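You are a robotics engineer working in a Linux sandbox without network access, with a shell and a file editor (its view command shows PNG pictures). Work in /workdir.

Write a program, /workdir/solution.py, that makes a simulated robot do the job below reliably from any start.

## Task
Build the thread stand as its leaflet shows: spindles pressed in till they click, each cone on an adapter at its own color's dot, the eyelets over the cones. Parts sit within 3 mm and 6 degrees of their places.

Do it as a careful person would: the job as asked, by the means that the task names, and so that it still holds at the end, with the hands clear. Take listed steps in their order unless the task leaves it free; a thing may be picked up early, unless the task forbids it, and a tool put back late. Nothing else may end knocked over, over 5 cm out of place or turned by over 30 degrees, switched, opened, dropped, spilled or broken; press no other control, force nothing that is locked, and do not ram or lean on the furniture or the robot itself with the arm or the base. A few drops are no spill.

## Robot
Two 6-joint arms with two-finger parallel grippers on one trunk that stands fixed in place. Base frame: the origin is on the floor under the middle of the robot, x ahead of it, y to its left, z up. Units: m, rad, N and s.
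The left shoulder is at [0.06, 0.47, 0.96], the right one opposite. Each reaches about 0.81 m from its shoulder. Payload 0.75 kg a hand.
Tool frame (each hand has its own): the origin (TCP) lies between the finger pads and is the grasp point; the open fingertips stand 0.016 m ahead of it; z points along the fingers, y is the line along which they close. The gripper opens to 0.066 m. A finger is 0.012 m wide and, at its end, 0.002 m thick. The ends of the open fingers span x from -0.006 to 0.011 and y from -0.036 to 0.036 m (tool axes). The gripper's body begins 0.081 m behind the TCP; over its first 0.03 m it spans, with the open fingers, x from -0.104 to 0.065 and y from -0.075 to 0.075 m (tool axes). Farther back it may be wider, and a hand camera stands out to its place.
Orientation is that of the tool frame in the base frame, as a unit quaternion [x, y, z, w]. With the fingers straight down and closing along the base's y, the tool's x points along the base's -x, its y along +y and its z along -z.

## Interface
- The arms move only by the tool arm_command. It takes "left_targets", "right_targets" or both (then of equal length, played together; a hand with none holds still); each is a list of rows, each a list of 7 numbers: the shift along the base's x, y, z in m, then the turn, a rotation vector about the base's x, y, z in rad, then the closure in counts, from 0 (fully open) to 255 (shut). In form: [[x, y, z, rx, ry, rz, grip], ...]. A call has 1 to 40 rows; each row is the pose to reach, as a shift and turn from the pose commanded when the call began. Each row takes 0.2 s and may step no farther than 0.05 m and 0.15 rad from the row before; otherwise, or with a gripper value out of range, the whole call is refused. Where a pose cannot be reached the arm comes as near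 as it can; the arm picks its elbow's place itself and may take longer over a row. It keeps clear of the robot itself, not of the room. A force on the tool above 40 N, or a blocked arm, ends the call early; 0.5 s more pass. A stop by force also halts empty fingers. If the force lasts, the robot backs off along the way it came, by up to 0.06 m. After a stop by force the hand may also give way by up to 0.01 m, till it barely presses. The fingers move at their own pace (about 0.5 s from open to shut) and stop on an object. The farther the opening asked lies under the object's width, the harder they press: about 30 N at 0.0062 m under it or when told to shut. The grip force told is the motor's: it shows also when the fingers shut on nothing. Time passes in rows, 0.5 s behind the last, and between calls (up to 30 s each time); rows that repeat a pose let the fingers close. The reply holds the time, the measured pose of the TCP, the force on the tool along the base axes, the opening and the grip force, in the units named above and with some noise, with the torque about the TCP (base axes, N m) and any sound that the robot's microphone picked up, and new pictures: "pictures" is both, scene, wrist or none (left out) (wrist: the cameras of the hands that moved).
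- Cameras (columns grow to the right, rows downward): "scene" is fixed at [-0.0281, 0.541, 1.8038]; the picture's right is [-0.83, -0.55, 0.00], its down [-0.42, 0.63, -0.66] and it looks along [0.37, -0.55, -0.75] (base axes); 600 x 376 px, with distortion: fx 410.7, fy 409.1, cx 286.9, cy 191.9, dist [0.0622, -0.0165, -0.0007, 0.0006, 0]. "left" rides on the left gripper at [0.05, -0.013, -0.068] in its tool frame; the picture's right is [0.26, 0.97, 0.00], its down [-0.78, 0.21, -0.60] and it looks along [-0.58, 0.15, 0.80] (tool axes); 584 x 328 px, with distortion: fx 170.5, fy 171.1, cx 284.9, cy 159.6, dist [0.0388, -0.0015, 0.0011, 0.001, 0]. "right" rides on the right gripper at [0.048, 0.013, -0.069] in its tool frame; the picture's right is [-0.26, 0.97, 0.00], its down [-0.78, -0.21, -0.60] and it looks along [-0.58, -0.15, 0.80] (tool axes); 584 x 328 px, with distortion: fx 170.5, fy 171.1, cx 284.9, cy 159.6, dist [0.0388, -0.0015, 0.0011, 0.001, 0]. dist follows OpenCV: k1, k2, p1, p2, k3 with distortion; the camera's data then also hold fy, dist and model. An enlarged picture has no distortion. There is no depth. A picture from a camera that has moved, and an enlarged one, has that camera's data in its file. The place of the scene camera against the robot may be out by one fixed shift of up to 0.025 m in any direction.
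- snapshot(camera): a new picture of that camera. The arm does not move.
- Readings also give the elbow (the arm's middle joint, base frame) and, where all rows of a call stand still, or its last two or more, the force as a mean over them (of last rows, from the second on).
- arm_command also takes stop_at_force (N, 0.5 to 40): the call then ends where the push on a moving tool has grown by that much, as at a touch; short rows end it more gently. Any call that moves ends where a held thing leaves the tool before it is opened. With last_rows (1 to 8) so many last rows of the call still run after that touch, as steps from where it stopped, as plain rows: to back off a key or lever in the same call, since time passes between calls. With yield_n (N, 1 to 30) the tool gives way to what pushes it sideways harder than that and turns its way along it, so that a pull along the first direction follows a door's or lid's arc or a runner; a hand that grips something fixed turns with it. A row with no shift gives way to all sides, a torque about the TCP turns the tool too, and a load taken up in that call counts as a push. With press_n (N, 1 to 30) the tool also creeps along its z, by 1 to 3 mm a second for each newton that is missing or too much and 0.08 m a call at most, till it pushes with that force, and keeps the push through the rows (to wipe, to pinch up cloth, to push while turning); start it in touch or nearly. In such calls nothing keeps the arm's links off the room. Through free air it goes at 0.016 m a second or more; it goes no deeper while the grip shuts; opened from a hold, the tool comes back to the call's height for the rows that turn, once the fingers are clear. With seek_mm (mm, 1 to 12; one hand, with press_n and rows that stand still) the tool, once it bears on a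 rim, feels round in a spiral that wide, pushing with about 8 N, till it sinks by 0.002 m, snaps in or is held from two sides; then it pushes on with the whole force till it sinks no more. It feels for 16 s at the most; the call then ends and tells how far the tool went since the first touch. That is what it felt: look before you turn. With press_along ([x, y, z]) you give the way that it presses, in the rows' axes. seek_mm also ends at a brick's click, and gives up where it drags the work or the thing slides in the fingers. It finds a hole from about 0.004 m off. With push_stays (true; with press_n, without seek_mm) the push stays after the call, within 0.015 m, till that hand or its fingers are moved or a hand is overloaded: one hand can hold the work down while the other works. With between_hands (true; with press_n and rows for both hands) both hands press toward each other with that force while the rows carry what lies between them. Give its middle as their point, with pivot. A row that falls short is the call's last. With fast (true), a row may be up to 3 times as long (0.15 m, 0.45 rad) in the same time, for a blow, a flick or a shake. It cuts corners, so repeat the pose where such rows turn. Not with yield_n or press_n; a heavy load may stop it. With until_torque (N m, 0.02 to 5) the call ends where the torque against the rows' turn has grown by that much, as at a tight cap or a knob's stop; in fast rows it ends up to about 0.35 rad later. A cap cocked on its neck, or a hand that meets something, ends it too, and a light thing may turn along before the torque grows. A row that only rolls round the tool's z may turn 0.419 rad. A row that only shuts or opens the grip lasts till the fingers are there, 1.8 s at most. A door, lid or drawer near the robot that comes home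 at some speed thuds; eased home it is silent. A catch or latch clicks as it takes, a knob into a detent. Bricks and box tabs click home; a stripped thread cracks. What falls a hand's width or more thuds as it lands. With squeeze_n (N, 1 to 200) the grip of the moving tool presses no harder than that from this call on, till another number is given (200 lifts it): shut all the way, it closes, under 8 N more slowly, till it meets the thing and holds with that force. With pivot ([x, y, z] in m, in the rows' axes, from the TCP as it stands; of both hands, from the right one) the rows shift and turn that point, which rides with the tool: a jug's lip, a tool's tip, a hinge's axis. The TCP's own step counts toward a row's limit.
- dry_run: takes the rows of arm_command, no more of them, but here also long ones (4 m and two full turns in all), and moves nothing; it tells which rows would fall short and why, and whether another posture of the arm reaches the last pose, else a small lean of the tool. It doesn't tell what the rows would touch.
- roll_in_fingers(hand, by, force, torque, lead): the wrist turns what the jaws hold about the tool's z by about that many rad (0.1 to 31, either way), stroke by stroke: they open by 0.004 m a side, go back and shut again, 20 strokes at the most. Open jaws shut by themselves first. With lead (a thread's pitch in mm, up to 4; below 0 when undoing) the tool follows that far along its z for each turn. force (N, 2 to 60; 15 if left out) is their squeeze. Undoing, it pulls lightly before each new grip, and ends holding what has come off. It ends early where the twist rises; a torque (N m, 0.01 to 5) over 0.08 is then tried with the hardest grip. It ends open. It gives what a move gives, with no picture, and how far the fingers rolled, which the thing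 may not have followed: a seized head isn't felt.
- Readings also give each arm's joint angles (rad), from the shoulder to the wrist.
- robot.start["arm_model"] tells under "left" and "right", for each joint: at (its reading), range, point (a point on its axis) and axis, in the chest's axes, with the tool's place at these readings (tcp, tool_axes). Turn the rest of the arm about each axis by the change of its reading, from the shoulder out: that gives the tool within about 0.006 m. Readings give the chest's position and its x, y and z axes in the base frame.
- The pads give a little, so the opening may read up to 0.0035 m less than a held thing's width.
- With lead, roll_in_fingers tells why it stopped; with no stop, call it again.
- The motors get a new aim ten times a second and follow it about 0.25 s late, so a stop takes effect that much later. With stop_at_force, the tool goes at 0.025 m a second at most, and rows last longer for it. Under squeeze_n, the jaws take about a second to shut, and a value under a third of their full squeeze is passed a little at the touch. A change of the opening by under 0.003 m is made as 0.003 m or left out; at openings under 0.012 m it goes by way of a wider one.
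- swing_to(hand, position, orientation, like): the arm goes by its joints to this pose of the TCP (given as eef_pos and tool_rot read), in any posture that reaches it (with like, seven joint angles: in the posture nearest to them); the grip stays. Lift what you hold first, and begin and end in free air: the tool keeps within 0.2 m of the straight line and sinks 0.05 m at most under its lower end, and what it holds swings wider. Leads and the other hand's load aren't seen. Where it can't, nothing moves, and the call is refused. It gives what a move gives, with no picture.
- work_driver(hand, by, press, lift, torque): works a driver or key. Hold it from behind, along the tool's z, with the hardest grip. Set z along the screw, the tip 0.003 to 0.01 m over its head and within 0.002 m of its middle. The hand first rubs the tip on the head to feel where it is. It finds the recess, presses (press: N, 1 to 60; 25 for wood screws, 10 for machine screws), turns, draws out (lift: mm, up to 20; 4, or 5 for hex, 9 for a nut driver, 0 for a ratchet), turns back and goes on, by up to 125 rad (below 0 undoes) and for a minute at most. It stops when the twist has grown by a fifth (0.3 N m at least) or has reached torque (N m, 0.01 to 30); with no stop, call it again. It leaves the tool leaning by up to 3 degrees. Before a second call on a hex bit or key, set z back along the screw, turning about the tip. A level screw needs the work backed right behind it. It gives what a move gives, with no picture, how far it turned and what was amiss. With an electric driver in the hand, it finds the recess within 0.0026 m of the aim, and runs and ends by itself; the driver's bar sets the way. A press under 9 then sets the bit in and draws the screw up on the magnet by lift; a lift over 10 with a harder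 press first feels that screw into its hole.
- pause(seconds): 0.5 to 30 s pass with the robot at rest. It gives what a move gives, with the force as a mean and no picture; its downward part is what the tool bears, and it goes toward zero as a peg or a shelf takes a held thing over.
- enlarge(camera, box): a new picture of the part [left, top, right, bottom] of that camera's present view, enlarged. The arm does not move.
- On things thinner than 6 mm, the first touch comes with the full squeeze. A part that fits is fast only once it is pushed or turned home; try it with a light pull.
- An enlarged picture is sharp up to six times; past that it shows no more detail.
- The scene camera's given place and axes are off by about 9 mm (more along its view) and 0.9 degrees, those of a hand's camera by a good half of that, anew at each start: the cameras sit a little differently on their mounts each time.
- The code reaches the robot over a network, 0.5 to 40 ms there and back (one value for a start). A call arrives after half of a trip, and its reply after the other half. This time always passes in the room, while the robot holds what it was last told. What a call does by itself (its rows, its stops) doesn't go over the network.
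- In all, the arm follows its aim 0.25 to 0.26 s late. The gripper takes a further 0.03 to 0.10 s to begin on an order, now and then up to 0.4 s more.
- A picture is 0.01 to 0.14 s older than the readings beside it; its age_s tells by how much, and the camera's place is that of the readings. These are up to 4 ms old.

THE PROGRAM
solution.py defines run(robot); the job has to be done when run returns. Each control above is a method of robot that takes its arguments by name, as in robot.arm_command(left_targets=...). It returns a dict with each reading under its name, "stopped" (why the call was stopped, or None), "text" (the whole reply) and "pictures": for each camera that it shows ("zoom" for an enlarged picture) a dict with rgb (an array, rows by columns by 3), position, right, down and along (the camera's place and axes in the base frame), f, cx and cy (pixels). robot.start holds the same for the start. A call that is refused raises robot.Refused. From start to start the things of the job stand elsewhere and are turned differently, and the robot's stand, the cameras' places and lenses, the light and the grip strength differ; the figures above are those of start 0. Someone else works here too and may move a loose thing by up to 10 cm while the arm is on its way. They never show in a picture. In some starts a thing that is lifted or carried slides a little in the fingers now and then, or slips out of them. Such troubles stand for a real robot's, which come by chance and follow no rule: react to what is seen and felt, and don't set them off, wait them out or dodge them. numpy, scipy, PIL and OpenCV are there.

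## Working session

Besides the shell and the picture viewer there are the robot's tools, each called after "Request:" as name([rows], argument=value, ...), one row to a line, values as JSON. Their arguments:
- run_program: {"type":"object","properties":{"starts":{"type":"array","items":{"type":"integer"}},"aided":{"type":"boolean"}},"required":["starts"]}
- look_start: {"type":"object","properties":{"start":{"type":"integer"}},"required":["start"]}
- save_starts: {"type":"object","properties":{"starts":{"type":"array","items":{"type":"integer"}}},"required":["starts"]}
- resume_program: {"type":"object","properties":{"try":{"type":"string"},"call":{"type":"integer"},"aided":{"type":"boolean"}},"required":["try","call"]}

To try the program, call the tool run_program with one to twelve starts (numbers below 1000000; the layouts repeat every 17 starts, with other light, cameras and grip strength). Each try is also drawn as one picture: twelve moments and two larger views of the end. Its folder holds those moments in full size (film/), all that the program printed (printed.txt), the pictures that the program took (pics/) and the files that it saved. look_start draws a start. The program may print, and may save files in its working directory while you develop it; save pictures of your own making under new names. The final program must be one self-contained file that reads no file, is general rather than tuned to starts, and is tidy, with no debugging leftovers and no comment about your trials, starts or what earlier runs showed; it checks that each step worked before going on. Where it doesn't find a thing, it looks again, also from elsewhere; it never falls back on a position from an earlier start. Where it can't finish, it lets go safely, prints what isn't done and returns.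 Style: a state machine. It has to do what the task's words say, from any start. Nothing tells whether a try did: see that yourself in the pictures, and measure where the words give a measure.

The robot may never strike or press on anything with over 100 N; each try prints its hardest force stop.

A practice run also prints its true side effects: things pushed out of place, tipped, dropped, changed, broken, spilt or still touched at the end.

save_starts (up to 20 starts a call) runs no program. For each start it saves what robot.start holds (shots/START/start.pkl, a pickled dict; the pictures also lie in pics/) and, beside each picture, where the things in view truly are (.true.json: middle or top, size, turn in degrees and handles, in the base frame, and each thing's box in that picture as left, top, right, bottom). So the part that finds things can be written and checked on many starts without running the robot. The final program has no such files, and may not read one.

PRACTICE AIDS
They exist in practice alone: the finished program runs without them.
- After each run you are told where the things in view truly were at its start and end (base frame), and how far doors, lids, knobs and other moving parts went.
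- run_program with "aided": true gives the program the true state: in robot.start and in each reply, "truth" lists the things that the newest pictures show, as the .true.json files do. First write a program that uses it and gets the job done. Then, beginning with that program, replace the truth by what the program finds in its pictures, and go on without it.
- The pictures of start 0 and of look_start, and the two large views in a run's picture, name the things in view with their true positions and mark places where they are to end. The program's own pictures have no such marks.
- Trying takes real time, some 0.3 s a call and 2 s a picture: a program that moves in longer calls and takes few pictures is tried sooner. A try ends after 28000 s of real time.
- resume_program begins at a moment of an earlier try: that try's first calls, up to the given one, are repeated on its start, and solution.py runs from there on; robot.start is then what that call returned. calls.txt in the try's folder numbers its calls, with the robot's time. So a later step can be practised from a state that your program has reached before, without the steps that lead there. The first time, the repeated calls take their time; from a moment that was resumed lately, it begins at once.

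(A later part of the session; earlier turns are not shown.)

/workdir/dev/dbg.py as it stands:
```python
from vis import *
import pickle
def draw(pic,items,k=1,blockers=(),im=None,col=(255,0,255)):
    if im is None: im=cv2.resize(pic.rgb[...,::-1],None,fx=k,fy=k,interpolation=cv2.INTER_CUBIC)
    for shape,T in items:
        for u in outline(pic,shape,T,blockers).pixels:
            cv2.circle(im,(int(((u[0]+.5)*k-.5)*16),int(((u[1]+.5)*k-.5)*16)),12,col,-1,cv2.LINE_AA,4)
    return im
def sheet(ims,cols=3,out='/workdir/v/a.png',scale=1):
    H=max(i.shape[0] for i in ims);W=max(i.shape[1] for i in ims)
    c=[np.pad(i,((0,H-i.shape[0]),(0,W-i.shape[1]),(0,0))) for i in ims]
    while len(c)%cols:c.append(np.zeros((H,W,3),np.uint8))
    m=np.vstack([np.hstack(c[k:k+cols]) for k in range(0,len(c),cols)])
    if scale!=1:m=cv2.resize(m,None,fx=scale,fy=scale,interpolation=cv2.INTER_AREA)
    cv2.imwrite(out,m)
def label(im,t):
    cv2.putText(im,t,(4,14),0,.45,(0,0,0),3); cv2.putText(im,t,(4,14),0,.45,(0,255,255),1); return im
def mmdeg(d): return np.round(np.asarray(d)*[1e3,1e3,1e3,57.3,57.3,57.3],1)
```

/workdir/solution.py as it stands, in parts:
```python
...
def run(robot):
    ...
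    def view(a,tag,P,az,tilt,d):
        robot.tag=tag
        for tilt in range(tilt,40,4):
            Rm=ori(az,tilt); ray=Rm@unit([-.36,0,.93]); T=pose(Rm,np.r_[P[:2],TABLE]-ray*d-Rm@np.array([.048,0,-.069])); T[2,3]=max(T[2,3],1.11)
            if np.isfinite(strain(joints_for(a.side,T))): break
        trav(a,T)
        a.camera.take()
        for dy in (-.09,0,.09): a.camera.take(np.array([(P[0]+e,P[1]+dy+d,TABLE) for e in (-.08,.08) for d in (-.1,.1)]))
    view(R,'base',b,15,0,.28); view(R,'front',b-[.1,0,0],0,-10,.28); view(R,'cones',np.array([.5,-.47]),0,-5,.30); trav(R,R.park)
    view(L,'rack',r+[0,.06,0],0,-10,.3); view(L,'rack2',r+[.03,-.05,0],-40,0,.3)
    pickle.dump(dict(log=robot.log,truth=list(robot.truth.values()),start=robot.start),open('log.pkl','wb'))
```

Request:
run_program(starts=[102,103,104,105,106,107,108,109], aided=true)

```text
start 102: the program crashed; ended at 5 s after 22 calls; force stops 0; side effects: none; picture: runs/011_start102/film.png
truly, at the start (base frame, m): thread stand base middle [0.54, -0.229, 0.928], turned -80.0 degrees; cone adapter middle [0.544, -0.033, 0.922], turned -39.0 degrees; red thread cone middle [0.484, -0.613, 0.95], turned 161.0 degrees; cone adapter middle [0.424, -0.166, 0.922], turned 99.0 degrees; yellow thread cone middle [0.495, -0.42, 0.95], turned -93.0 degrees; cone adapter middle [0.429, -0.25, 0.922], turned 44.0 degrees; green thread cone middle [0.424, -0.451, 0.95], turned 1.0 degrees; cone adapter middle [0.395, -0.323, 0.922], turned -99.0 degrees; blue thread cone middle [0.491, -0.503, 0.95], turned -83.0 degrees; flat mast middle [0.414, -0.01, 0.994], turned -104.0 degrees; thread guide bar middle [0.594, -0.57, 0.917], turned -92.0 degrees; cone spindle middle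 [0.481, 0.269, 0.922], turned 104.0 degrees; cone spindle middle [0.511, 0.154, 0.922], turned -130.0 degrees; cone spindle middle [0.441, 0.099, 0.963], turned -104.0 degrees; cone spindle middle [0.427, 0.042, 0.963], turned -104.0 degrees; red thread drawer middle [0.767, 0.543, 1.086], slid to 0.0 (shut 0.0, open 0.135)
truly, at the end (base frame, m): thread stand base middle [0.54, -0.229, 0.928], turned -80.0 degrees; cone adapter middle [0.544, -0.033, 0.922], turned -39.0 degrees; red thread cone middle [0.484, -0.613, 0.95], turned 161.0 degrees; cone adapter middle [0.424, -0.166, 0.922], turned 99.0 degrees; yellow thread cone middle [0.495, -0.42, 0.95], turned -93.0 degrees; cone adapter middle [0.429, -0.25, 0.922], turned 44.0 degrees; green thread cone middle [0.424, -0.451, 0.95], turned 1.0 degrees; cone adapter middle [0.395, -0.323, 0.922], turned -99.0 degrees; blue thread cone middle [0.491, -0.503, 0.95], turned -83.0 degrees; flat mast middle [0.414, -0.01, 0.994], turned -104.0 degrees; thread guide bar middle [0.594, -0.57, 0.917], turned -92.0 degrees; cone spindle middle [0.481, 0.269, 0.922], turned 104.0 degrees; cone spindle middle [0.511, 0.154, 0.922], turned -130.0 degrees; cone spindle middle [0.441, 0.099, 0.963], turned -104.0 degrees; cone spindle middle [0.427, 0.042, 0.963], turned -104.0 degrees
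truly, parts that move: red thread drawer slides from 0 (shut) to 135 (open) mm: 0 at the start, 0 to 0 on the way, 0 at the end
Traceback (most recent call last):
  File "solution.py", line 41, in run
    b=np.array([t for t in T if t['name']=='thread stand base'][0]['centre']); r=np.array([t for t in T if t['name']=='spindle rack'][0]['centre'])
                                                                                          ~~~~~~~~~~~~~~~~~~~~~~~~~~~~~~~~~~~~~~~~~~~^^^
IndexError: list index out of range

start 103: the program ran to its end; ended at 25 s after 49 calls; force stops 0; side effects: none; picture: runs/011_start103/film.png
truly, at the start (base frame, m): thread stand base middle [0.542, -0.17, 0.928], turned -102.0 degrees; cone adapter middle [0.523, 0.014, 0.922], turned 115.0 degrees; red thread cone middle [0.398, -0.437, 0.95], turned 126.0 degrees; cone adapter middle [0.434, -0.079, 0.922], turned -108.0 degrees; yellow thread cone middle [0.503, -0.355, 0.95], turned -90.0 degrees; cone adapter middle [0.394, -0.191, 0.922], turned -69.0 degrees; green thread cone middle [0.475, -0.418, 0.95], turned 5.0 degrees; cone adapter middle [0.39, -0.305, 0.922], turned -101.0 degrees; blue thread cone middle [0.468, -0.546, 0.95], turned 144.0 degrees; flat mast middle [0.426, 0.025, 0.994], turned -91.0 degrees; thread guide bar middle [0.581, -0.486, 0.917], turned -86.0 degrees; cone spindle middle [0.431, 0.317, 0.941], turned 69.0 degrees; cone spindle middle [0.483, 0.232, 0.922], turned 126.0 degrees; cone spindle middle [0.39, 0.107, 0.922], turned -33.0 degrees; cone spindle middle [0.372, 0.088, 0.922], turned 56.0 degrees; spindle rack middle [0.428, 0.143, 0.923], turned -91.0 degrees
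truly, at the end (base frame, m): thread stand base middle [0.542, -0.17, 0.928], turned -102.0 degrees; cone adapter middle [0.523, 0.014, 0.922], turned 115.0 degrees; red thread cone middle [0.398, -0.437, 0.95], turned 126.0 degrees; cone adapter middle [0.434, -0.079, 0.922], turned -108.0 degrees; yellow thread cone middle [0.503, -0.355, 0.95], turned -90.0 degrees; cone adapter middle [0.394, -0.191, 0.922], turned -69.0 degrees; green thread cone middle [0.475, -0.418, 0.95], turned 5.0 degrees; cone adapter middle [0.39, -0.305, 0.922], turned -101.0 degrees; blue thread cone middle [0.468, -0.546, 0.95], turned 144.0 degrees; flat mast middle [0.426, 0.025, 0.994], turned -91.0 degrees; thread guide bar middle [0.581, -0.486, 0.917], turned -86.0 degrees; cone spindle middle [0.431, 0.317, 0.941], turned 69.0 degrees; cone spindle middle [0.483, 0.232, 0.922], turned 126.0 degrees; cone spindle middle [0.39, 0.107, 0.922], turned -33.0 degrees; cone spindle middle [0.372, 0.088, 0.922], turned 56.0 degrees; spindle rack middle [0.428, 0.143, 0.923], turned -91.0 degrees

start 104: the program crashed; ended at 6 s after 22 calls; force stops 0; side effects: none; picture: runs/011_start104/film.png
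truly, at the start (base frame, m): thread stand base middle [0.54, -0.176, 0.928], turned -99.0 degrees; cone adapter middle [0.402, -0.078, 0.922], turned 47.0 degrees; red thread cone middle [0.412, -0.542, 0.95], turned -87.0 degrees; cone adapter middle [0.415, -0.136, 0.922], turned -108.0 degrees; yellow thread cone middle [0.505, -0.363, 0.95], turned -65.0 degrees; cone adapter middle [0.431, -0.212, 0.922], turned 117.0 degrees; green thread cone middle [0.428, -0.418, 0.95], turned 83.0 degrees; cone adapter middle [0.42, -0.282, 0.922], turned -129.0 degrees; blue thread cone middle [0.503, -0.485, 0.95], turned 153.0 degrees; flat mast middle [0.425, 0.019, 0.994], turned -92.0 degrees; thread guide bar middle [0.596, -0.438, 0.917], turned -91.0 degrees; cone spindle middle [0.493, 0.186, 0.922], turned -44.0 degrees; cone spindle middle [0.43, 0.189, 0.963], turned -92.0 degrees; cone spindle middle [0.477, 0.142, 0.934], turned -27.0 degrees; cone spindle middle [0.508, 0.096, 0.922], turned -18.0 degrees; pin dish middle [0.66, 0.28, 0.93], turned 90.0 degrees
truly, at the end (base frame, m): thread stand base middle [0.54, -0.176, 0.928], turned -99.0 degrees; cone adapter middle [0.402, -0.078, 0.922], turned 47.0 degrees; red thread cone middle [0.412, -0.542, 0.95], turned -87.0 degrees; cone adapter middle [0.415, -0.136, 0.922], turned -108.0 degrees; yellow thread cone middle [0.505, -0.363, 0.95], turned -65.0 degrees; cone adapter middle [0.431, -0.212, 0.922], turned 117.0 degrees; green thread cone middle [0.428, -0.418, 0.95], turned 83.0 degrees; cone adapter middle [0.42, -0.282, 0.922], turned -129.0 degrees; blue thread cone middle [0.503, -0.485, 0.95], turned 153.0 degrees; flat mast middle [0.425, 0.019, 0.994], turned -92.0 degrees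; thread guide bar middle [0.596, -0.438, 0.917], turned -91.0 degrees; cone spindle middle [0.493, 0.186, 0.922], turned -44.0 degrees; cone spindle middle [0.43, 0.189, 0.963], turned -92.0 degrees; cone spindle middle [0.477, 0.142, 0.934], turned -27.0 degrees; cone spindle middle [0.508, 0.096, 0.922], turned -18.0 degrees
Traceback (most recent call last):
  File "solution.py", line 41, in run
    b=np.array([t for t in T if t['name']=='thread stand base'][0]['centre']); r=np.array([t for t in T if t['name']=='spindle rack'][0]['centre'])
                                                                                          ~~~~~~~~~~~~~~~~~~~~~~~~~~~~~~~~~~~~~~~~~~~^^^
IndexError: list index out of range

start 105: the program ran to its end; ended at 23 s after 49 calls; force stops 0; side effects: none; picture: runs/011_start105/film.png
truly, at the start (base frame, m): thread stand base middle [0.477, -0.184, 0.928], turned -91.0 degrees; cone adapter middle [0.34, -0.17, 0.922], turned 45.0 degrees; red thread cone middle [0.383, -0.574, 0.95], turned 101.0 degrees; cone adapter middle [0.353, -0.032, 0.922], turned -10.0 degrees; yellow thread cone middle [0.436, -0.39, 0.95], turned -93.0 degrees; cone adapter middle [0.377, -0.327, 0.922], turned -7.0 degrees; green thread cone middle [0.333, -0.468, 0.95], turned -147.0 degrees; cone adapter middle [0.328, -0.337, 0.922], turned -67.0 degrees; blue thread cone middle [0.455, -0.5, 0.95], turned -174.0 degrees; flat mast middle [0.387, 0.03, 0.994], turned -91.0 degrees; thread guide bar middle [0.536, -0.445, 0.917], turned -90.0 degrees; cone spindle middle [0.428, 0.29, 0.922], turned 37.0 degrees; cone spindle middle [0.39, 0.199, 0.963], turned -91.0 degrees; cone spindle middle [0.435, 0.154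, 0.935], turned 4.0 degrees; cone spindle middle [0.43, 0.013, 0.922], turned 71.0 degrees; spindle rack middle [0.389, 0.148, 0.923], turned -91.0 degrees
truly, at the end (base frame, m): thread stand base middle [0.477, -0.184, 0.928], turned -91.0 degrees; cone adapter middle [0.34, -0.17, 0.922], turned 45.0 degrees; red thread cone middle [0.383, -0.574, 0.95], turned 101.0 degrees; cone adapter middle [0.353, -0.032, 0.922], turned -10.0 degrees; yellow thread cone middle [0.436, -0.39, 0.95], turned -93.0 degrees; cone adapter middle [0.377, -0.327, 0.922], turned -7.0 degrees; green thread cone middle [0.333, -0.468, 0.95], turned -147.0 degrees; cone adapter middle [0.328, -0.337, 0.922], turned -67.0 degrees; blue thread cone middle [0.455, -0.5, 0.95], turned -174.0 degrees; flat mast middle [0.387, 0.03, 0.994], turned -91.0 degrees; thread guide bar middle [0.536, -0.445, 0.917], turned -90.0 degrees; cone spindle middle [0.428, 0.29, 0.922], turned 37.0 degrees; cone spindle middle [0.39, 0.199, 0.963], turned -91.0 degrees; cone spindle middle [0.435, 0.154, 0.935], turned 4.0 degrees; cone spindle middle [0.43, 0.013, 0.922], turned 71.0 degrees; spindle rack middle [0.389, 0.148, 0.923], turned -91.0 degrees

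start 106: the program ran to its end; ended at 28 s after 50 calls; force stops 0; side effects: none; picture: runs/011_start106/film.png
truly, at the start (base frame, m): thread stand base middle [0.528, -0.176, 0.928], turned -95.0 degrees; cone adapter middle [0.42, -0.046, 0.922], turned 164.0 degrees; red thread cone middle [0.399, -0.44, 0.95], turned 140.0 degrees; cone adapter middle [0.423, -0.124, 0.922], turned 42.0 degrees; yellow thread cone middle [0.489, -0.404, 0.95], turned -149.0 degrees; cone adapter middle [0.41, -0.177, 0.922], turned -119.0 degrees; green thread cone middle [0.408, -0.351, 0.95], turned 59.0 degrees; cone adapter middle [0.416, -0.244, 0.922], turned -5.0 degrees; blue thread cone middle [0.482, -0.563, 0.95], turned 98.0 degrees; flat mast middle [0.506, 0.063, 0.994], turned -83.0 degrees; thread guide bar middle [0.586, -0.445, 0.917], turned -90.0 degrees; cone spindle middle [0.477, 0.289, 0.963], turned -83.0 degrees; cone spindle middle [0.45, 0.139, 0.922], turned -124.0 degrees; cone spindle middle [0.573, 0.151, 0.922], turned -20.0 degrees; cone spindle middle [0.433, 0.018, 0.922], turned -170.0 degrees; spindle rack middle [0.491, 0.18, 0.923], turned -83.0 degrees
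truly, at the end (base frame, m): thread stand base middle [0.528, -0.176, 0.928], turned -95.0 degrees; cone adapter middle [0.42, -0.046, 0.922], turned 164.0 degrees; red thread cone middle [0.399, -0.44, 0.95], turned 140.0 degrees; cone adapter middle [0.423, -0.124, 0.922], turned 42.0 degrees; yellow thread cone middle [0.489, -0.404, 0.95], turned -149.0 degrees; cone adapter middle [0.41, -0.177, 0.922], turned -119.0 degrees; green thread cone middle [0.408, -0.351, 0.95], turned 59.0 degrees; cone adapter middle [0.416, -0.244, 0.922], turned -5.0 degrees; blue thread cone middle [0.482, -0.563, 0.95], turned 98.0 degrees; flat mast middle [0.506, 0.063, 0.994], turned -83.0 degrees; thread guide bar middle [0.586, -0.445, 0.917], turned -90.0 degrees; cone spindle middle [0.477, 0.289, 0.963], turned -83.0 degrees; cone spindle middle [0.45, 0.139, 0.922], turned -124.0 degrees; cone spindle middle [0.573, 0.151, 0.922], turned -20.0 degrees; cone spindle middle [0.433, 0.018, 0.922], turned -170.0 degrees; spindle rack middle [0.491, 0.18, 0.923], turned -83.0 degrees

start 107: the program ran to its end; ended at 23 s after 48 calls; force stops 0; side effects: none; picture: runs/011_start107/film.png
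truly, at the start (base frame, m): thread stand base middle [0.57, -0.19, 0.928], turned -90.0 degrees; cone adapter middle [0.484, -0.054, 0.922], turned 112.0 degrees; red thread cone middle [0.479, -0.47, 0.95], turned -81.0 degrees; cone adapter middle [0.47, -0.152, 0.922], turned -99.0 degrees; yellow thread cone middle [0.531, -0.394, 0.95], turned -63.0 degrees; cone adapter middle [0.462, -0.2, 0.922], turned -3.0 degrees; green thread cone middle [0.436, -0.32, 0.95], turned 142.0 degrees; cone adapter middle [0.48, -0.251, 0.922], turned -98.0 degrees; blue thread cone middle [0.56, -0.508, 0.95], turned -68.0 degrees; flat mast middle [0.51, 0.058, 0.994], turned -79.0 degrees; thread guide bar middle [0.637, -0.445, 0.917], turned -90.0 degrees; cone spindle middle [0.517, 0.261, 0.935], turned -24.0 degrees; cone spindle middle [0.478, 0.225, 0.963], turned -79.0 degrees; cone spindle middle [0.456, 0.118, 0.934], turned -158.0 degrees; cone spindle middle [0.548, 0.02, 0.922], turned 163.0 degrees; spindle rack middle [0.488, 0.173, 0.923], turned -79.0 degrees
truly, at the end (base frame, m): thread stand base middle [0.57, -0.19, 0.928], turned -90.0 degrees; cone adapter middle [0.484, -0.054, 0.922], turned 112.0 degrees; red thread cone middle [0.479, -0.47, 0.95], turned -81.0 degrees; cone adapter middle [0.47, -0.152, 0.922], turned -99.0 degrees; yellow thread cone middle [0.531, -0.394, 0.95], turned -63.0 degrees; cone adapter middle [0.462, -0.2, 0.922], turned -3.0 degrees; green thread cone middle [0.436, -0.32, 0.95], turned 142.0 degrees; cone adapter middle [0.48, -0.251, 0.922], turned -98.0 degrees; blue thread cone middle [0.56, -0.508, 0.95], turned -68.0 degrees; flat mast middle [0.51, 0.058, 0.994], turned -79.0 degrees; thread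 guide bar middle [0.637, -0.445, 0.917], turned -90.0 degrees; cone spindle middle [0.517, 0.261, 0.935], turned -24.0 degrees; cone spindle middle [0.478, 0.225, 0.963], turned -79.0 degrees; cone spindle middle [0.456, 0.118, 0.934], turned -158.0 degrees; cone spindle middle [0.548, 0.02, 0.922], turned 163.0 degrees; spindle rack middle [0.488, 0.173, 0.923], turned -79.0 degrees

start 108: the program crashed; ended at 3 s after 22 calls; force stops 0; side effects: none; picture: runs/011_start108/film.png
truly, at the start (base frame, m): thread stand base middle [0.509, -0.286, 0.928], turned -99.0 degrees; cone adapter middle [0.373, -0.211, 0.922], turned -44.0 degrees; red thread cone middle [0.379, -0.547, 0.95], turned -4.0 degrees; cone adapter middle [0.381, -0.155, 0.922], turned 173.0 degrees; yellow thread cone middle [0.45, -0.513, 0.95], turned -89.0 degrees; cone adapter middle [0.4, -0.3, 0.922], turned -83.0 degrees; green thread cone middle [0.369, -0.432, 0.95], turned 17.0 degrees; cone adapter middle [0.354, -0.286, 0.922], turned -113.0 degrees; blue thread cone middle [0.378, -0.644, 0.95], turned -169.0 degrees; flat mast middle [0.375, -0.078, 0.994], turned -90.0 degrees; thread guide bar middle [0.535, -0.569, 0.917], turned -93.0 degrees; cone spindle middle [0.421, 0.19, 0.922], turned -161.0 degrees; cone spindle middle [0.416, 0.047, 0.935], turned -10.0 degrees; cone spindle middle [0.336, 0.017, 0.922], turned -120.0 degrees; cone spindle middle [0.328, -0.033, 0.922], turned 170.0 degrees; red thread drawer middle [0.717, 0.493, 1.086], slid to 0.0 (shut 0.0, open 0.135)
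truly, at the end (base frame, m): thread stand base middle [0.509, -0.286, 0.928], turned -99.0 degrees; cone adapter middle [0.373, -0.211, 0.922], turned -44.0 degrees; red thread cone middle [0.379, -0.547, 0.95], turned -4.0 degrees; cone adapter middle [0.381, -0.155, 0.922], turned 173.0 degrees; yellow thread cone middle [0.45, -0.513, 0.95], turned -89.0 degrees; cone adapter middle [0.4, -0.3, 0.922], turned -83.0 degrees; green thread cone middle [0.369, -0.432, 0.95], turned 17.0 degrees; cone adapter middle [0.354, -0.286, 0.922], turned -113.0 degrees; blue thread cone middle [0.378, -0.644, 0.95], turned -169.0 degrees; flat mast middle [0.375, -0.078, 0.994], turned -90.0 degrees; thread guide bar middle [0.535, -0.569, 0.917], turned -93.0 degrees; cone spindle middle [0.421, 0.19, 0.922], turned -161.0 degrees; cone spindle middle [0.416, 0.047, 0.935], turned -10.0 degrees; cone spindle middle [0.336, 0.017, 0.922], turned -120.0 degrees; cone spindle middle [0.328, -0.033, 0.922], turned 170.0 degrees
truly, parts that move: red thread drawer slides from 0 (shut) to 135 (open) mm: 0 at the start, 0 to 0 on the way, 0 at the end
Traceback (most recent call last):
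  File "solution.py", line 41, in run
    b=np.array([t for t in T if t['name']=='thread stand base'][0]['centre']); r=np.array([t for t in T if t['name']=='spindle rack'][0]['centre'])
                                                                                          ~~~~~~~~~~~~~~~~~~~~~~~~~~~~~~~~~~~~~~~~~~~^^^
IndexError: list index out of range

start 109: the program ran to its end; ended at 22 s after 48 calls; force stops 0; side effects: none; picture: runs/011_start109/film.png
truly, at the start (base frame, m): thread stand base middle [0.534, -0.19, 0.928], turned -93.0 degrees; cone adapter middle [0.432, -0.085, 0.922], turned 37.0 degrees; red thread cone middle [0.426, -0.5, 0.95], turned -23.0 degrees; cone adapter middle [0.438, -0.142, 0.922], turned 59.0 degrees; yellow thread cone middle [0.487, -0.384, 0.95], turned -16.0 degrees; cone adapter middle [0.432, -0.213, 0.922], turned 114.0 degrees; green thread cone middle [0.402, -0.413, 0.95], turned 25.0 degrees; cone adapter middle [0.437, -0.293, 0.922], turned 73.0 degrees; blue thread cone middle [0.509, -0.528, 0.95], turned -156.0 degrees; flat mast middle [0.412, 0.06, 0.994], turned -96.0 degrees; thread guide bar middle [0.586, -0.445, 0.917], turned -90.0 degrees; cone spindle middle [0.482, 0.316, 0.922], turned 12.0 degrees; cone spindle middle [0.43, 0.229, 0.963], turned -96.0 degrees; cone spindle middle [0.459, 0.1, 0.922], turned -46.0 degrees; cone spindle middle [0.458, 0.032, 0.922], turned 146.0 degrees; spindle rack middle [0.424, 0.177, 0.923], turned -96.0 degrees
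truly, at the end (base frame, m): thread stand base middle [0.534, -0.19, 0.928], turned -93.0 degrees; cone adapter middle [0.432, -0.085, 0.922], turned 37.0 degrees; red thread cone middle [0.426, -0.5, 0.95], turned -23.0 degrees; cone adapter middle [0.438, -0.142, 0.922], turned 59.0 degrees; yellow thread cone middle [0.487, -0.384, 0.95], turned -16.0 degrees; cone adapter middle [0.432, -0.213, 0.922], turned 114.0 degrees; green thread cone middle [0.402, -0.413, 0.95], turned 25.0 degrees; cone adapter middle [0.437, -0.293, 0.922], turned 73.0 degrees; blue thread cone middle [0.509, -0.528, 0.95], turned -156.0 degrees; flat mast middle [0.412, 0.06, 0.994], turned -96.0 degrees; thread guide bar middle [0.586, -0.445, 0.917], turned -90.0 degrees; cone spindle middle [0.482, 0.316, 0.922], turned 12.0 degrees; cone spindle middle [0.43, 0.229, 0.963], turned -96.0 degrees; cone spindle middle [0.459, 0.1, 0.922], turned -46.0 degrees; cone spindle middle [0.458, 0.032, 0.922], turned 146.0 degrees; spindle rack middle [0.424, 0.177, 0.923], turned -96.0 degrees
```

```bash
cd /workdir && sed -i "s/r=np.array(\[t for t in T if t\['name'\]=='spindle rack'\]\[0\]\['centre'\])/r=np.array([t for t in T if t['name']=='flat mast'][0]['centre'])+[0,.118,0]/; s/np.r_\[P\[:2\],TABLE\]/np.r_[P[:2],TABLE]/; s/r+\[0,.06,0\],0,-10,.3/r+[0,.06,0],0,-10,.3/" solution.py && grep -n "flat mast" solution.py | cut -c1-80
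```

```text
41:    b=np.array([t for t in T if t['name']=='thread stand base'][0]['centre'])
```

Request:
run_program(starts=[102,104,108,110,111,112,113,114,115,116,117], aided=true)

```text
start 102: the program ran to its end; ended at 22 s after 49 calls; force stops 0; side effects: none; picture: runs/012_start102/film.png
truly, at the start (base frame, m): thread stand base middle [0.54, -0.229, 0.928], turned -80.0 degrees; cone adapter middle [0.544, -0.033, 0.922], turned -39.0 degrees; red thread cone middle [0.484, -0.613, 0.95], turned 161.0 degrees; cone adapter middle [0.424, -0.166, 0.922], turned 99.0 degrees; yellow thread cone middle [0.495, -0.42, 0.95], turned -93.0 degrees; cone adapter middle [0.429, -0.25, 0.922], turned 44.0 degrees; green thread cone middle [0.424, -0.451, 0.95], turned 1.0 degrees; cone adapter middle [0.395, -0.323, 0.922], turned -99.0 degrees; blue thread cone middle [0.491, -0.503, 0.95], turned -83.0 degrees; flat mast middle [0.414, -0.01, 0.994], turned -104.0 degrees; thread guide bar middle [0.594, -0.57, 0.917], turned -92.0 degrees; cone spindle middle [0.481, 0.269, 0.922], turned 104.0 degrees; cone spindle middle [0.511, 0.154, 0.922], turned -130.0 degrees; cone spindle middle [0.441, 0.099, 0.963], turned -104.0 degrees; cone spindle middle [0.427, 0.042, 0.963], turned -104.0 degrees; red thread drawer middle [0.767, 0.543, 1.086], slid to 0.0 (shut 0.0, open 0.135)
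truly, at the end (base frame, m): thread stand base middle [0.54, -0.229, 0.928], turned -80.0 degrees; cone adapter middle [0.544, -0.033, 0.922], turned -39.0 degrees; red thread cone middle [0.484, -0.613, 0.95], turned 161.0 degrees; cone adapter middle [0.424, -0.166, 0.922], turned 99.0 degrees; yellow thread cone middle [0.495, -0.42, 0.95], turned -93.0 degrees; cone adapter middle [0.429, -0.25, 0.922], turned 44.0 degrees; green thread cone middle [0.424, -0.451, 0.95], turned 1.0 degrees; cone adapter middle [0.395, -0.323, 0.922], turned -99.0 degrees; blue thread cone middle [0.491, -0.503, 0.95], turned -83.0 degrees; flat mast middle [0.414, -0.01, 0.994], turned -104.0 degrees; thread guide bar middle [0.594, -0.57, 0.917], turned -92.0 degrees; cone spindle middle [0.481, 0.269, 0.922], turned 104.0 degrees; cone spindle middle [0.511, 0.154, 0.922], turned -130.0 degrees; cone spindle middle [0.441, 0.099, 0.963], turned -104.0 degrees; cone spindle middle [0.427, 0.042, 0.963], turned -104.0 degrees; spindle rack middle [0.442, 0.104, 0.923], turned -104.0 degrees
truly, parts that move: red thread drawer slides from 0 (shut) to 135 (open) mm: 0 at the start, 0 to 0 on the way, 0 at the end

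start 104: the program ran to its end; ended at 23 s after 49 calls; force stops 0; side effects: none; picture: runs/012_start104/film.png
truly, at the start (base frame, m): thread stand base middle [0.54, -0.176, 0.928], turned -99.0 degrees; cone adapter middle [0.402, -0.078, 0.922], turned 47.0 degrees; red thread cone middle [0.412, -0.542, 0.95], turned -87.0 degrees; cone adapter middle [0.415, -0.136, 0.922], turned -108.0 degrees; yellow thread cone middle [0.505, -0.363, 0.95], turned -65.0 degrees; cone adapter middle [0.431, -0.212, 0.922], turned 117.0 degrees; green thread cone middle [0.428, -0.418, 0.95], turned 83.0 degrees; cone adapter middle [0.42, -0.282, 0.922], turned -129.0 degrees; blue thread cone middle [0.503, -0.485, 0.95], turned 153.0 degrees; flat mast middle [0.425, 0.019, 0.994], turned -92.0 degrees; thread guide bar middle [0.596, -0.438, 0.917], turned -91.0 degrees; cone spindle middle [0.493, 0.186, 0.922], turned -44.0 degrees; cone spindle middle [0.43, 0.189, 0.963], turned -92.0 degrees; cone spindle middle [0.477, 0.142, 0.934], turned -27.0 degrees; cone spindle middle [0.508, 0.096, 0.922], turned -18.0 degrees; pin dish middle [0.66, 0.28, 0.93], turned 90.0 degrees
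truly, at the end (base frame, m): thread stand base middle [0.54, -0.176, 0.928], turned -99.0 degrees; cone adapter middle [0.402, -0.078, 0.922], turned 47.0 degrees; red thread cone middle [0.412, -0.542, 0.95], turned -87.0 degrees; cone adapter middle [0.415, -0.136, 0.922], turned -108.0 degrees; yellow thread cone middle [0.505, -0.363, 0.95], turned -65.0 degrees; cone adapter middle [0.431, -0.212, 0.922], turned 117.0 degrees; green thread cone middle [0.428, -0.418, 0.95], turned 83.0 degrees; cone adapter middle [0.42, -0.282, 0.922], turned -129.0 degrees; blue thread cone middle [0.503, -0.485, 0.95], turned 153.0 degrees; flat mast middle [0.425, 0.019, 0.994], turned -92.0 degrees; thread guide bar middle [0.596, -0.438, 0.917], turned -91.0 degrees; cone spindle middle [0.493, 0.186, 0.922], turned -44.0 degrees; cone spindle middle [0.43, 0.189, 0.963], turned -92.0 degrees; cone spindle middle [0.477, 0.142, 0.934], turned -27.0 degrees; cone spindle middle [0.508, 0.096, 0.922], turned -18.0 degrees; spindle rack middle [0.428, 0.137, 0.923], turned -92.0 degrees

start 108: the program ran to its end; ended at 18 s after 48 calls; force stops 0; side effects: none; picture: runs/012_start108/film.png
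truly, at the start (base frame, m): thread stand base middle [0.509, -0.286, 0.928], turned -99.0 degrees; cone adapter middle [0.373, -0.211, 0.922], turned -44.0 degrees; red thread cone middle [0.379, -0.547, 0.95], turned -4.0 degrees; cone adapter middle [0.381, -0.155, 0.922], turned 173.0 degrees; yellow thread cone middle [0.45, -0.513, 0.95], turned -89.0 degrees; cone adapter middle [0.4, -0.3, 0.922], turned -83.0 degrees; green thread cone middle [0.369, -0.432, 0.95], turned 17.0 degrees; cone adapter middle [0.354, -0.286, 0.922], turned -113.0 degrees; blue thread cone middle [0.378, -0.644, 0.95], turned -169.0 degrees; flat mast middle [0.375, -0.078, 0.994], turned -90.0 degrees; thread guide bar middle [0.535, -0.569, 0.917], turned -93.0 degrees; cone spindle middle [0.421, 0.19, 0.922], turned -161.0 degrees; cone spindle middle [0.416, 0.047, 0.935], turned -10.0 degrees; cone spindle middle [0.336, 0.017, 0.922], turned -120.0 degrees; cone spindle middle [0.328, -0.033, 0.922], turned 170.0 degrees; red thread drawer middle [0.717, 0.493, 1.086], slid to 0.0 (shut 0.0, open 0.135)
truly, at the end (base frame, m): thread stand base middle [0.509, -0.286, 0.928], turned -99.0 degrees; cone adapter middle [0.373, -0.211, 0.922], turned -44.0 degrees; red thread cone middle [0.379, -0.547, 0.95], turned -4.0 degrees; cone adapter middle [0.381, -0.155, 0.922], turned 173.0 degrees; yellow thread cone middle [0.45, -0.513, 0.95], turned -89.0 degrees; cone adapter middle [0.4, -0.3, 0.922], turned -83.0 degrees; green thread cone middle [0.369, -0.432, 0.95], turned 17.0 degrees; cone adapter middle [0.354, -0.286, 0.922], turned -113.0 degrees; blue thread cone middle [0.378, -0.644, 0.95], turned -169.0 degrees; flat mast middle [0.375, -0.078, 0.994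], turned -90.0 degrees; thread guide bar middle [0.535, -0.569, 0.917], turned -93.0 degrees; cone spindle middle [0.421, 0.19, 0.922], turned -161.0 degrees; cone spindle middle [0.416, 0.047, 0.935], turned -10.0 degrees; cone spindle middle [0.336, 0.017, 0.922], turned -120.0 degrees; cone spindle middle [0.328, -0.033, 0.922], turned 170.0 degrees; spindle rack middle [0.375, 0.04, 0.923], turned -90.0 degrees
truly, parts that move: red thread drawer slides from 0 (shut) to 135 (open) mm: 0 at the start, 0 to 0 on the way, 0 at the end

start 110: the program ran to its end; ended at 21 s after 49 calls; force stops 0; side effects: none; picture: runs/012_start110/film.png
truly, at the start (base frame, m): thread stand base middle [0.5, -0.253, 0.928], turned -83.0 degrees; cone adapter middle [0.4, -0.233, 0.922], turned 83.0 degrees; red thread cone middle [0.346, -0.526, 0.95], turned -100.0 degrees; cone adapter middle [0.334, -0.141, 0.922], turned -86.0 degrees; yellow thread cone middle [0.442, -0.456, 0.95], turned -84.0 degrees; cone adapter middle [0.349, -0.304, 0.922], turned 19.0 degrees; green thread cone middle [0.368, -0.428, 0.95], turned -71.0 degrees; cone adapter middle [0.337, -0.351, 0.922], turned 18.0 degrees; blue thread cone middle [0.438, -0.525, 0.95], turned 1.0 degrees; flat mast middle [0.375, -0.028, 0.994], turned -90.0 degrees; thread guide bar middle [0.541, -0.578, 0.917], turned 90.0 degrees; cone spindle middle [0.47, 0.198, 0.922], turned -63.0 degrees; cone spindle middle [0.33, 0.115, 0.935], turned 168.0 degrees; cone spindle middle [0.409, 0.095, 0.937], turned 8.0 degrees; cone spindle middle [0.432, -0.078, 0.922], turned -131.0 degrees; thread stand leaflet middle [0.694, -0.24, 1.042], turned -90.0 degrees
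truly, at the end (base frame, m): thread stand base middle [0.5, -0.253, 0.928], turned -83.0 degrees; cone adapter middle [0.4, -0.233, 0.922], turned 83.0 degrees; red thread cone middle [0.346, -0.526, 0.95], turned -100.0 degrees; cone adapter middle [0.334, -0.141, 0.922], turned -86.0 degrees; yellow thread cone middle [0.442, -0.456, 0.95], turned -84.0 degrees; cone adapter middle [0.349, -0.304, 0.922], turned 19.0 degrees; green thread cone middle [0.368, -0.428, 0.95], turned -71.0 degrees; cone adapter middle [0.337, -0.351, 0.922], turned 18.0 degrees; blue thread cone middle [0.438, -0.525, 0.95], turned 1.0 degrees; flat mast middle [0.375, -0.028, 0.994], turned -90.0 degrees; thread guide bar middle [0.541, -0.578, 0.917], turned 90.0 degrees; cone spindle middle [0.47, 0.198, 0.922], turned -63.0 degrees; cone spindle middle [0.33, 0.115, 0.935], turned 168.0 degrees; cone spindle middle [0.409, 0.095, 0.937], turned 8.0 degrees; cone spindle middle [0.432, -0.078, 0.922], turned -131.0 degrees; spindle rack middle [0.375, 0.09, 0.923], turned -90.0 degrees

start 111: the program ran to its end; ended at 28 s after 50 calls; force stops 0; side effects: none; picture: runs/012_start111/film.png
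truly, at the start (base frame, m): thread stand base middle [0.548, -0.171, 0.928], turned -93.0 degrees; cone adapter middle [0.447, -0.082, 0.922], turned 108.0 degrees; red thread cone middle [0.427, -0.526, 0.95], turned -169.0 degrees; cone adapter middle [0.438, -0.162, 0.922], turned 87.0 degrees; yellow thread cone middle [0.539, -0.408, 0.95], turned -135.0 degrees; cone adapter middle [0.437, -0.211, 0.922], turned -19.0 degrees; green thread cone middle [0.449, -0.357, 0.95], turned 164.0 degrees; cone adapter middle [0.452, -0.281, 0.922], turned -8.0 degrees; blue thread cone middle [0.539, -0.561, 0.95], turned -25.0 degrees; flat mast middle [0.496, 0.01, 0.994], turned -82.0 degrees; thread guide bar middle [0.634, -0.441, 0.917], turned -94.0 degrees; cone spindle middle [0.421, 0.294, 0.92], turned -156.0 degrees; cone spindle middle [0.474, 0.179, 0.963], turned -82.0 degrees; cone spindle middle [0.482, 0.121, 0.963], turned -82.0 degrees; cone spindle middle [0.489, 0.064, 0.963], turned -82.0 degrees; spindle rack middle [0.481, 0.127, 0.923], turned -82.0 degrees
truly, at the end (base frame, m): thread stand base middle [0.548, -0.171, 0.928], turned -93.0 degrees; cone adapter middle [0.447, -0.082, 0.922], turned 108.0 degrees; red thread cone middle [0.427, -0.526, 0.95], turned -169.0 degrees; cone adapter middle [0.438, -0.162, 0.922], turned 87.0 degrees; yellow thread cone middle [0.539, -0.408, 0.95], turned -135.0 degrees; cone adapter middle [0.437, -0.211, 0.922], turned -19.0 degrees; green thread cone middle [0.449, -0.357, 0.95], turned 164.0 degrees; cone adapter middle [0.452, -0.281, 0.922], turned -8.0 degrees; blue thread cone middle [0.539, -0.561, 0.95], turned -25.0 degrees; flat mast middle [0.496, 0.01, 0.994], turned -82.0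 degrees; thread guide bar middle [0.634, -0.441, 0.917], turned -94.0 degrees; cone spindle middle [0.421, 0.294, 0.92], turned -156.0 degrees; cone spindle middle [0.474, 0.179, 0.963], turned -82.0 degrees; cone spindle middle [0.482, 0.121, 0.963], turned -82.0 degrees; cone spindle middle [0.489, 0.064, 0.963], turned -82.0 degrees; spindle rack middle [0.481, 0.127, 0.923], turned -82.0 degrees

start 112: the program ran to its end; ended at 18 s after 48 calls; force stops 0; side effects: none; picture: runs/012_start112/film.png
truly, at the start (base frame, m): thread stand base middle [0.466, -0.262, 0.928], turned -96.0 degrees; cone adapter middle [0.344, -0.11, 0.922], turned 2.0 degrees; red thread cone middle [0.376, -0.653, 0.95], turned -70.0 degrees; cone adapter middle [0.343, -0.178, 0.922], turned -89.0 degrees; yellow thread cone middle [0.437, -0.463, 0.95], turned -89.0 degrees; cone adapter middle [0.343, -0.288, 0.922], turned -62.0 degrees; green thread cone middle [0.362, -0.488, 0.95], turned -161.0 degrees; cone adapter middle [0.348, -0.386, 0.922], turned 165.0 degrees; blue thread cone middle [0.414, -0.559, 0.95], turned -99.0 degrees; flat mast middle [0.363, -0.032, 0.994], turned -98.0 degrees; thread guide bar middle [0.511, -0.52, 0.917], turned -89.0 degrees; cone spindle middle [0.455, 0.233, 0.922], turned -57.0 degrees; cone spindle middle [0.35, 0.183, 0.922], turned -169.0 degrees; cone spindle middle [0.38, 0.079, 0.963], turned -98.0 degrees; cone spindle middle [0.371, 0.022, 0.963], turned -98.0 degrees; thimble middle [0.54, -0.07, 0.92], turned 90.0 degrees
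truly, at the end (base frame, m): thread stand base middle [0.466, -0.262, 0.928], turned -96.0 degrees; cone adapter middle [0.344, -0.11, 0.922], turned 2.0 degrees; red thread cone middle [0.376, -0.653, 0.95], turned -70.0 degrees; cone adapter middle [0.343, -0.178, 0.922], turned -89.0 degrees; yellow thread cone middle [0.437, -0.463, 0.95], turned -89.0 degrees; cone adapter middle [0.343, -0.288, 0.922], turned -62.0 degrees; green thread cone middle [0.362, -0.488, 0.95], turned -161.0 degrees; cone adapter middle [0.348, -0.386, 0.922], turned 165.0 degrees; blue thread cone middle [0.414, -0.559, 0.95], turned -99.0 degrees; flat mast middle [0.363, -0.032, 0.994], turned -98.0 degrees; thread guide bar middle [0.511, -0.52, 0.917], turned -89.0 degrees; cone spindle middle [0.455, 0.233, 0.922], turned -57.0 degrees; cone spindle middle [0.35, 0.183, 0.922], turned -169.0 degrees; cone spindle middle [0.38, 0.079, 0.963], turned -98.0 degrees; cone spindle middle [0.371, 0.022, 0.963], turned -98.0 degrees; spindle rack middle [0.38, 0.085, 0.923], turned -98.0 degrees

start 113: the program ran to its end; ended at 26 s after 49 calls; force stops 0; side effects: none; picture: runs/012_start113/film.png
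truly, at the start (base frame, m): thread stand base middle [0.526, -0.162, 0.928], turned -95.0 degrees; cone adapter middle [0.408, -0.062, 0.922], turned 94.0 degrees; red thread cone middle [0.417, -0.527, 0.95], turned -1.0 degrees; cone adapter middle [0.412, -0.216, 0.922], turned -121.0 degrees; yellow thread cone middle [0.496, -0.355, 0.95], turned -61.0 degrees; cone adapter middle [0.37, -0.272, 0.922], turned 39.0 degrees; green thread cone middle [0.4, -0.416, 0.95], turned -87.0 degrees; cone adapter middle [0.424, -0.298, 0.922], turned -22.0 degrees; blue thread cone middle [0.469, -0.439, 0.95], turned -180.0 degrees; flat mast middle [0.429, 0.066, 0.994], turned -106.0 degrees; thread guide bar middle [0.593, -0.458, 0.917], turned -90.0 degrees; cone spindle middle [0.465, 0.36, 0.922], turned 128.0 degrees; cone spindle middle [0.513, 0.203, 0.922], turned -46.0 degrees; cone spindle middle [0.522, 0.141, 0.922], turned 48.0 degrees; cone spindle middle [0.394, 0.164, 0.922], turned 157.0 degrees; spindle rack middle [0.462, 0.179, 0.923], turned -106.0 degrees
truly, at the end (base frame, m): thread stand base middle [0.526, -0.162, 0.928], turned -95.0 degrees; cone adapter middle [0.408, -0.062, 0.922], turned 94.0 degrees; red thread cone middle [0.417, -0.527, 0.95], turned -1.0 degrees; cone adapter middle [0.412, -0.216, 0.922], turned -121.0 degrees; yellow thread cone middle [0.496, -0.355, 0.95], turned -61.0 degrees; cone adapter middle [0.37, -0.272, 0.922], turned 39.0 degrees; green thread cone middle [0.4, -0.416, 0.95], turned -87.0 degrees; cone adapter middle [0.424, -0.298, 0.922], turned -22.0 degrees; blue thread cone middle [0.469, -0.439, 0.95], turned -180.0 degrees; flat mast middle [0.429, 0.066, 0.994], turned -106.0 degrees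; thread guide bar middle [0.593, -0.458, 0.917], turned -90.0 degrees; cone spindle middle [0.465, 0.36, 0.922], turned 128.0 degrees; cone spindle middle [0.513, 0.203, 0.922], turned -46.0 degrees; cone spindle middle [0.522, 0.141, 0.922], turned 48.0 degrees; cone spindle middle [0.394, 0.164, 0.922], turned 157.0 degrees; spindle rack middle [0.462, 0.179, 0.923], turned -106.0 degrees

start 114: the program ran to its end; ended at 27 s after 50 calls; force stops 0; side effects: none; picture: runs/012_start114/film.png
truly, at the start (base frame, m): thread stand base middle [0.577, -0.201, 0.928], turned -92.0 degrees; cone adapter middle [0.483, -0.081, 0.922], turned 165.0 degrees; red thread cone middle [0.492, -0.603, 0.95], turned -95.0 degrees; cone adapter middle [0.469, -0.189, 0.922], turned -106.0 degrees; yellow thread cone middle [0.535, -0.429, 0.95], turned -108.0 degrees; cone adapter middle [0.467, -0.274, 0.922], turned -81.0 degrees; cone adapter middle [0.463, -0.359, 0.922], turned -150.0 degrees; blue thread cone middle [0.56, -0.539, 0.95], turned -87.0 degrees; flat mast middle [0.485, 0.02, 0.994], turned -87.0 degrees; thread guide bar middle [0.634, -0.508, 0.917], turned -89.0 degrees; cone spindle middle [0.51, 0.279, 0.922], turned 83.0 degrees; cone spindle middle [0.436, 0.209, 0.922], turned -5.0 degrees; cone spindle middle [0.524, 0.155, 0.934], turned 6.0 degrees; cone spindle middle [0.483, 0.074, 0.963], turned -87.0 degrees; spindle rack middle [0.479, 0.138, 0.923], turned -87.0 degrees; spool of red thread middle [0.586, 0.113, 0.93], turned 93.0 degrees
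truly, at the end (base frame, m): thread stand base middle [0.577, -0.201, 0.928], turned -92.0 degrees; cone adapter middle [0.483, -0.081, 0.922], turned 165.0 degrees; red thread cone middle [0.492, -0.603, 0.95], turned -95.0 degrees; cone adapter middle [0.469, -0.189, 0.922], turned -106.0 degrees; yellow thread cone middle [0.535, -0.429, 0.95], turned -108.0 degrees; cone adapter middle [0.467, -0.274, 0.922], turned -81.0 degrees; green thread cone middle [0.452, -0.442, 0.95], turned -13.0 degrees; cone adapter middle [0.463, -0.359, 0.922], turned -150.0 degrees; blue thread cone middle [0.56, -0.539, 0.95], turned -87.0 degrees; flat mast middle [0.485, 0.02, 0.994], turned -87.0 degrees; thread guide bar middle [0.634, -0.508, 0.917], turned -89.0 degrees; cone spindle middle [0.51, 0.279, 0.922], turned 83.0 degrees; cone spindle middle [0.436, 0.209, 0.922], turned -5.0 degrees; cone spindle middle [0.524, 0.155, 0.934], turned 6.0 degrees; cone spindle middle [0.483, 0.074, 0.963], turned -87.0 degrees; spindle rack middle [0.479, 0.138, 0.923], turned -87.0 degrees

start 115: the program ran to its end; ended at 21 s after 49 calls; force stops 0; side effects: none; picture: runs/012_start115/film.png
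truly, at the start (base frame, m): thread stand base middle [0.501, -0.234, 0.928], turned -97.0 degrees; cone adapter middle [0.392, -0.123, 0.922], turned 44.0 degrees; red thread cone middle [0.486, -0.619, 0.95], turned 110.0 degrees; cone adapter middle [0.387, -0.2, 0.922], turned -70.0 degrees; yellow thread cone middle [0.503, -0.439, 0.95], turned 103.0 degrees; cone adapter middle [0.4, -0.258, 0.922], turned -99.0 degrees; green thread cone middle [0.418, -0.421, 0.95], turned -149.0 degrees; cone adapter middle [0.389, -0.344, 0.922], turned 43.0 degrees; blue thread cone middle [0.428, -0.547, 0.95], turned -90.0 degrees; flat mast middle [0.396, -0.045, 0.994], turned -89.0 degrees; thread guide bar middle [0.597, -0.52, 0.917], turned -90.0 degrees; cone spindle middle [0.529, 0.196, 0.922], turned 59.0 degrees; cone spindle middle [0.393, 0.125, 0.963], turned -89.0 degrees; cone spindle middle [0.431, 0.043, 0.922], turned -138.0 degrees; cone spindle middle [0.437, -0.014, 0.935], turned 3.0 degrees; spindle rack middle [0.394, 0.073, 0.923], turned -89.0 degrees
truly, at the end (base frame, m): thread stand base middle [0.501, -0.234, 0.928], turned -97.0 degrees; cone adapter middle [0.392, -0.123, 0.922], turned 44.0 degrees; red thread cone middle [0.486, -0.619, 0.95], turned 110.0 degrees; cone adapter middle [0.387, -0.2, 0.922], turned -70.0 degrees; yellow thread cone middle [0.503, -0.439, 0.95], turned 103.0 degrees; cone adapter middle [0.4, -0.258, 0.922], turned -99.0 degrees; green thread cone middle [0.418, -0.421, 0.95], turned -149.0 degrees; cone adapter middle [0.389, -0.344, 0.922], turned 43.0 degrees; blue thread cone middle [0.428, -0.547, 0.95], turned -90.0 degrees; flat mast middle [0.396, -0.045, 0.994], turned -89.0 degrees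; thread guide bar middle [0.597, -0.52, 0.917], turned -90.0 degrees; cone spindle middle [0.529, 0.196, 0.922], turned 59.0 degrees; cone spindle middle [0.393, 0.125, 0.963], turned -89.0 degrees; cone spindle middle [0.431, 0.043, 0.922], turned -138.0 degrees; cone spindle middle [0.437, -0.014, 0.935], turned 3.0 degrees; spindle rack middle [0.394, 0.073, 0.923], turned -89.0 degrees

start 116: the program ran to its end; ended at 18 s after 48 calls; force stops 0; side effects: none; picture: runs/012_start116/film.png
truly, at the start (base frame, m): thread stand base middle [0.513, -0.216, 0.928], turned -94.0 degrees; cone adapter middle [0.389, -0.111, 0.922], turned -38.0 degrees; red thread cone middle [0.396, -0.533, 0.95], turned -180.0 degrees; cone adapter middle [0.414, -0.25, 0.922], turned -64.0 degrees; yellow thread cone middle [0.44, -0.411, 0.95], turned -67.0 degrees; cone adapter middle [0.392, -0.186, 0.922], turned -111.0 degrees; green thread cone middle [0.353, -0.388, 0.95], turned -99.0 degrees; cone adapter middle [0.418, -0.34, 0.922], turned -1.0 degrees; blue thread cone middle [0.436, -0.598, 0.95], turned -101.0 degrees; flat mast middle [0.368, -0.021, 0.994], turned -87.0 degrees; thread guide bar middle [0.528, -0.503, 0.917], turned -88.0 degrees; cone spindle middle [0.431, 0.252, 0.922], turned 142.0 degrees; cone spindle middle [0.359, 0.149, 0.963], turned -87.0 degrees; cone spindle middle [0.438, 0.045, 0.922], turned 32.0 degrees; cone spindle middle [0.365, 0.033, 0.963], turned -87.0 degrees; red thread drawer middle [0.717, 0.543, 1.086], slid to 0.0 (shut 0.0, open 0.135)
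truly, at the end (base frame, m): thread stand base middle [0.513, -0.216, 0.928], turned -94.0 degrees; cone adapter middle [0.389, -0.111, 0.922], turned -38.0 degrees; red thread cone middle [0.396, -0.533, 0.95], turned -180.0 degrees; cone adapter middle [0.414, -0.25, 0.922], turned -64.0 degrees; yellow thread cone middle [0.44, -0.411, 0.95], turned -67.0 degrees; cone adapter middle [0.392, -0.186, 0.922], turned -111.0 degrees; green thread cone middle [0.353, -0.388, 0.95], turned -99.0 degrees; cone adapter middle [0.418, -0.34, 0.922], turned -1.0 degrees; blue thread cone middle [0.436, -0.598, 0.95], turned -101.0 degrees; flat mast middle [0.368, -0.021, 0.994], turned -87.0 degrees; thread guide bar middle [0.528, -0.503, 0.917], turned -88.0 degrees; cone spindle middle [0.431, 0.252, 0.922], turned 142.0 degrees; cone spindle middle [0.359, 0.149, 0.963], turned -87.0 degrees; cone spindle middle [0.438, 0.045, 0.922], turned 32.0 degrees; cone spindle middle [0.365, 0.033, 0.963], turned -87.0 degrees; spindle rack middle [0.362, 0.097, 0.923], turned -87.0 degrees
truly, parts that move: red thread drawer slides from 0 (shut) to 135 (open) mm: 0 at the start, 0 to 0 on the way, 0 at the end

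start 117: the program ran to its end; ended at 22 s after 48 calls; force stops 0; side effects: none; picture: runs/012_start117/film.png
truly, at the start (base frame, m): thread stand base middle [0.499, -0.165, 0.928], turned -86.0 degrees; cone adapter middle [0.323, -0.042, 0.922], turned 101.0 degrees; red thread cone middle [0.34, -0.456, 0.95], turned 90.0 degrees; cone adapter middle [0.391, -0.149, 0.922], turned -56.0 degrees; yellow thread cone middle [0.458, -0.403, 0.95], turned -116.0 degrees; cone adapter middle [0.338, -0.178, 0.922], turned -75.0 degrees; green thread cone middle [0.362, -0.331, 0.95], turned -138.0 degrees; cone adapter middle [0.353, -0.243, 0.922], turned -165.0 degrees; blue thread cone middle [0.425, -0.495, 0.95], turned -72.0 degrees; flat mast middle [0.365, 0.025, 0.994], turned -92.0 degrees; thread guide bar middle [0.536, -0.445, 0.917], turned -90.0 degrees; cone spindle middle [0.424, 0.295, 0.922], turned 177.0 degrees; cone spindle middle [0.331, 0.212, 0.922], turned -159.0 degrees; cone spindle middle [0.308, 0.131, 0.922], turned 179.0 degrees; cone spindle middle [0.4, 0.017, 0.922], turned -138.0 degrees; red thread drawer middle [0.717, 0.593, 1.086], slid to 0.0 (shut 0.0, open 0.135)
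truly, at the end (base frame, m): thread stand base middle [0.499, -0.165, 0.928], turned -86.0 degrees; cone adapter middle [0.323, -0.042, 0.922], turned 101.0 degrees; red thread cone middle [0.34, -0.456, 0.95], turned 90.0 degrees; cone adapter middle [0.391, -0.149, 0.922], turned -56.0 degrees; yellow thread cone middle [0.458, -0.403, 0.95], turned -116.0 degrees; cone adapter middle [0.338, -0.178, 0.922], turned -75.0 degrees; green thread cone middle [0.362, -0.331, 0.95], turned -138.0 degrees; cone adapter middle [0.353, -0.243, 0.922], turned -165.0 degrees; blue thread cone middle [0.425, -0.495, 0.95], turned -72.0 degrees; flat mast middle [0.365, 0.025, 0.994], turned -92.0 degrees; thread guide bar middle [0.536, -0.445, 0.917], turned -90.0 degrees; cone spindle middle [0.424, 0.295, 0.922], turned 177.0 degrees; cone spindle middle [0.331, 0.212, 0.922], turned -159.0 degrees; cone spindle middle [0.308, 0.131, 0.922], turned 179.0 degrees; cone spindle middle [0.4, 0.017, 0.922], turned -138.0 degrees; spindle rack middle [0.369, 0.142, 0.923], turned -92.0 degrees
truly, parts that move: red thread drawer slides from 0 (shut) to 135 (open) mm: 0 at the start, 0 to 0 on the way, 0 at the end
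```

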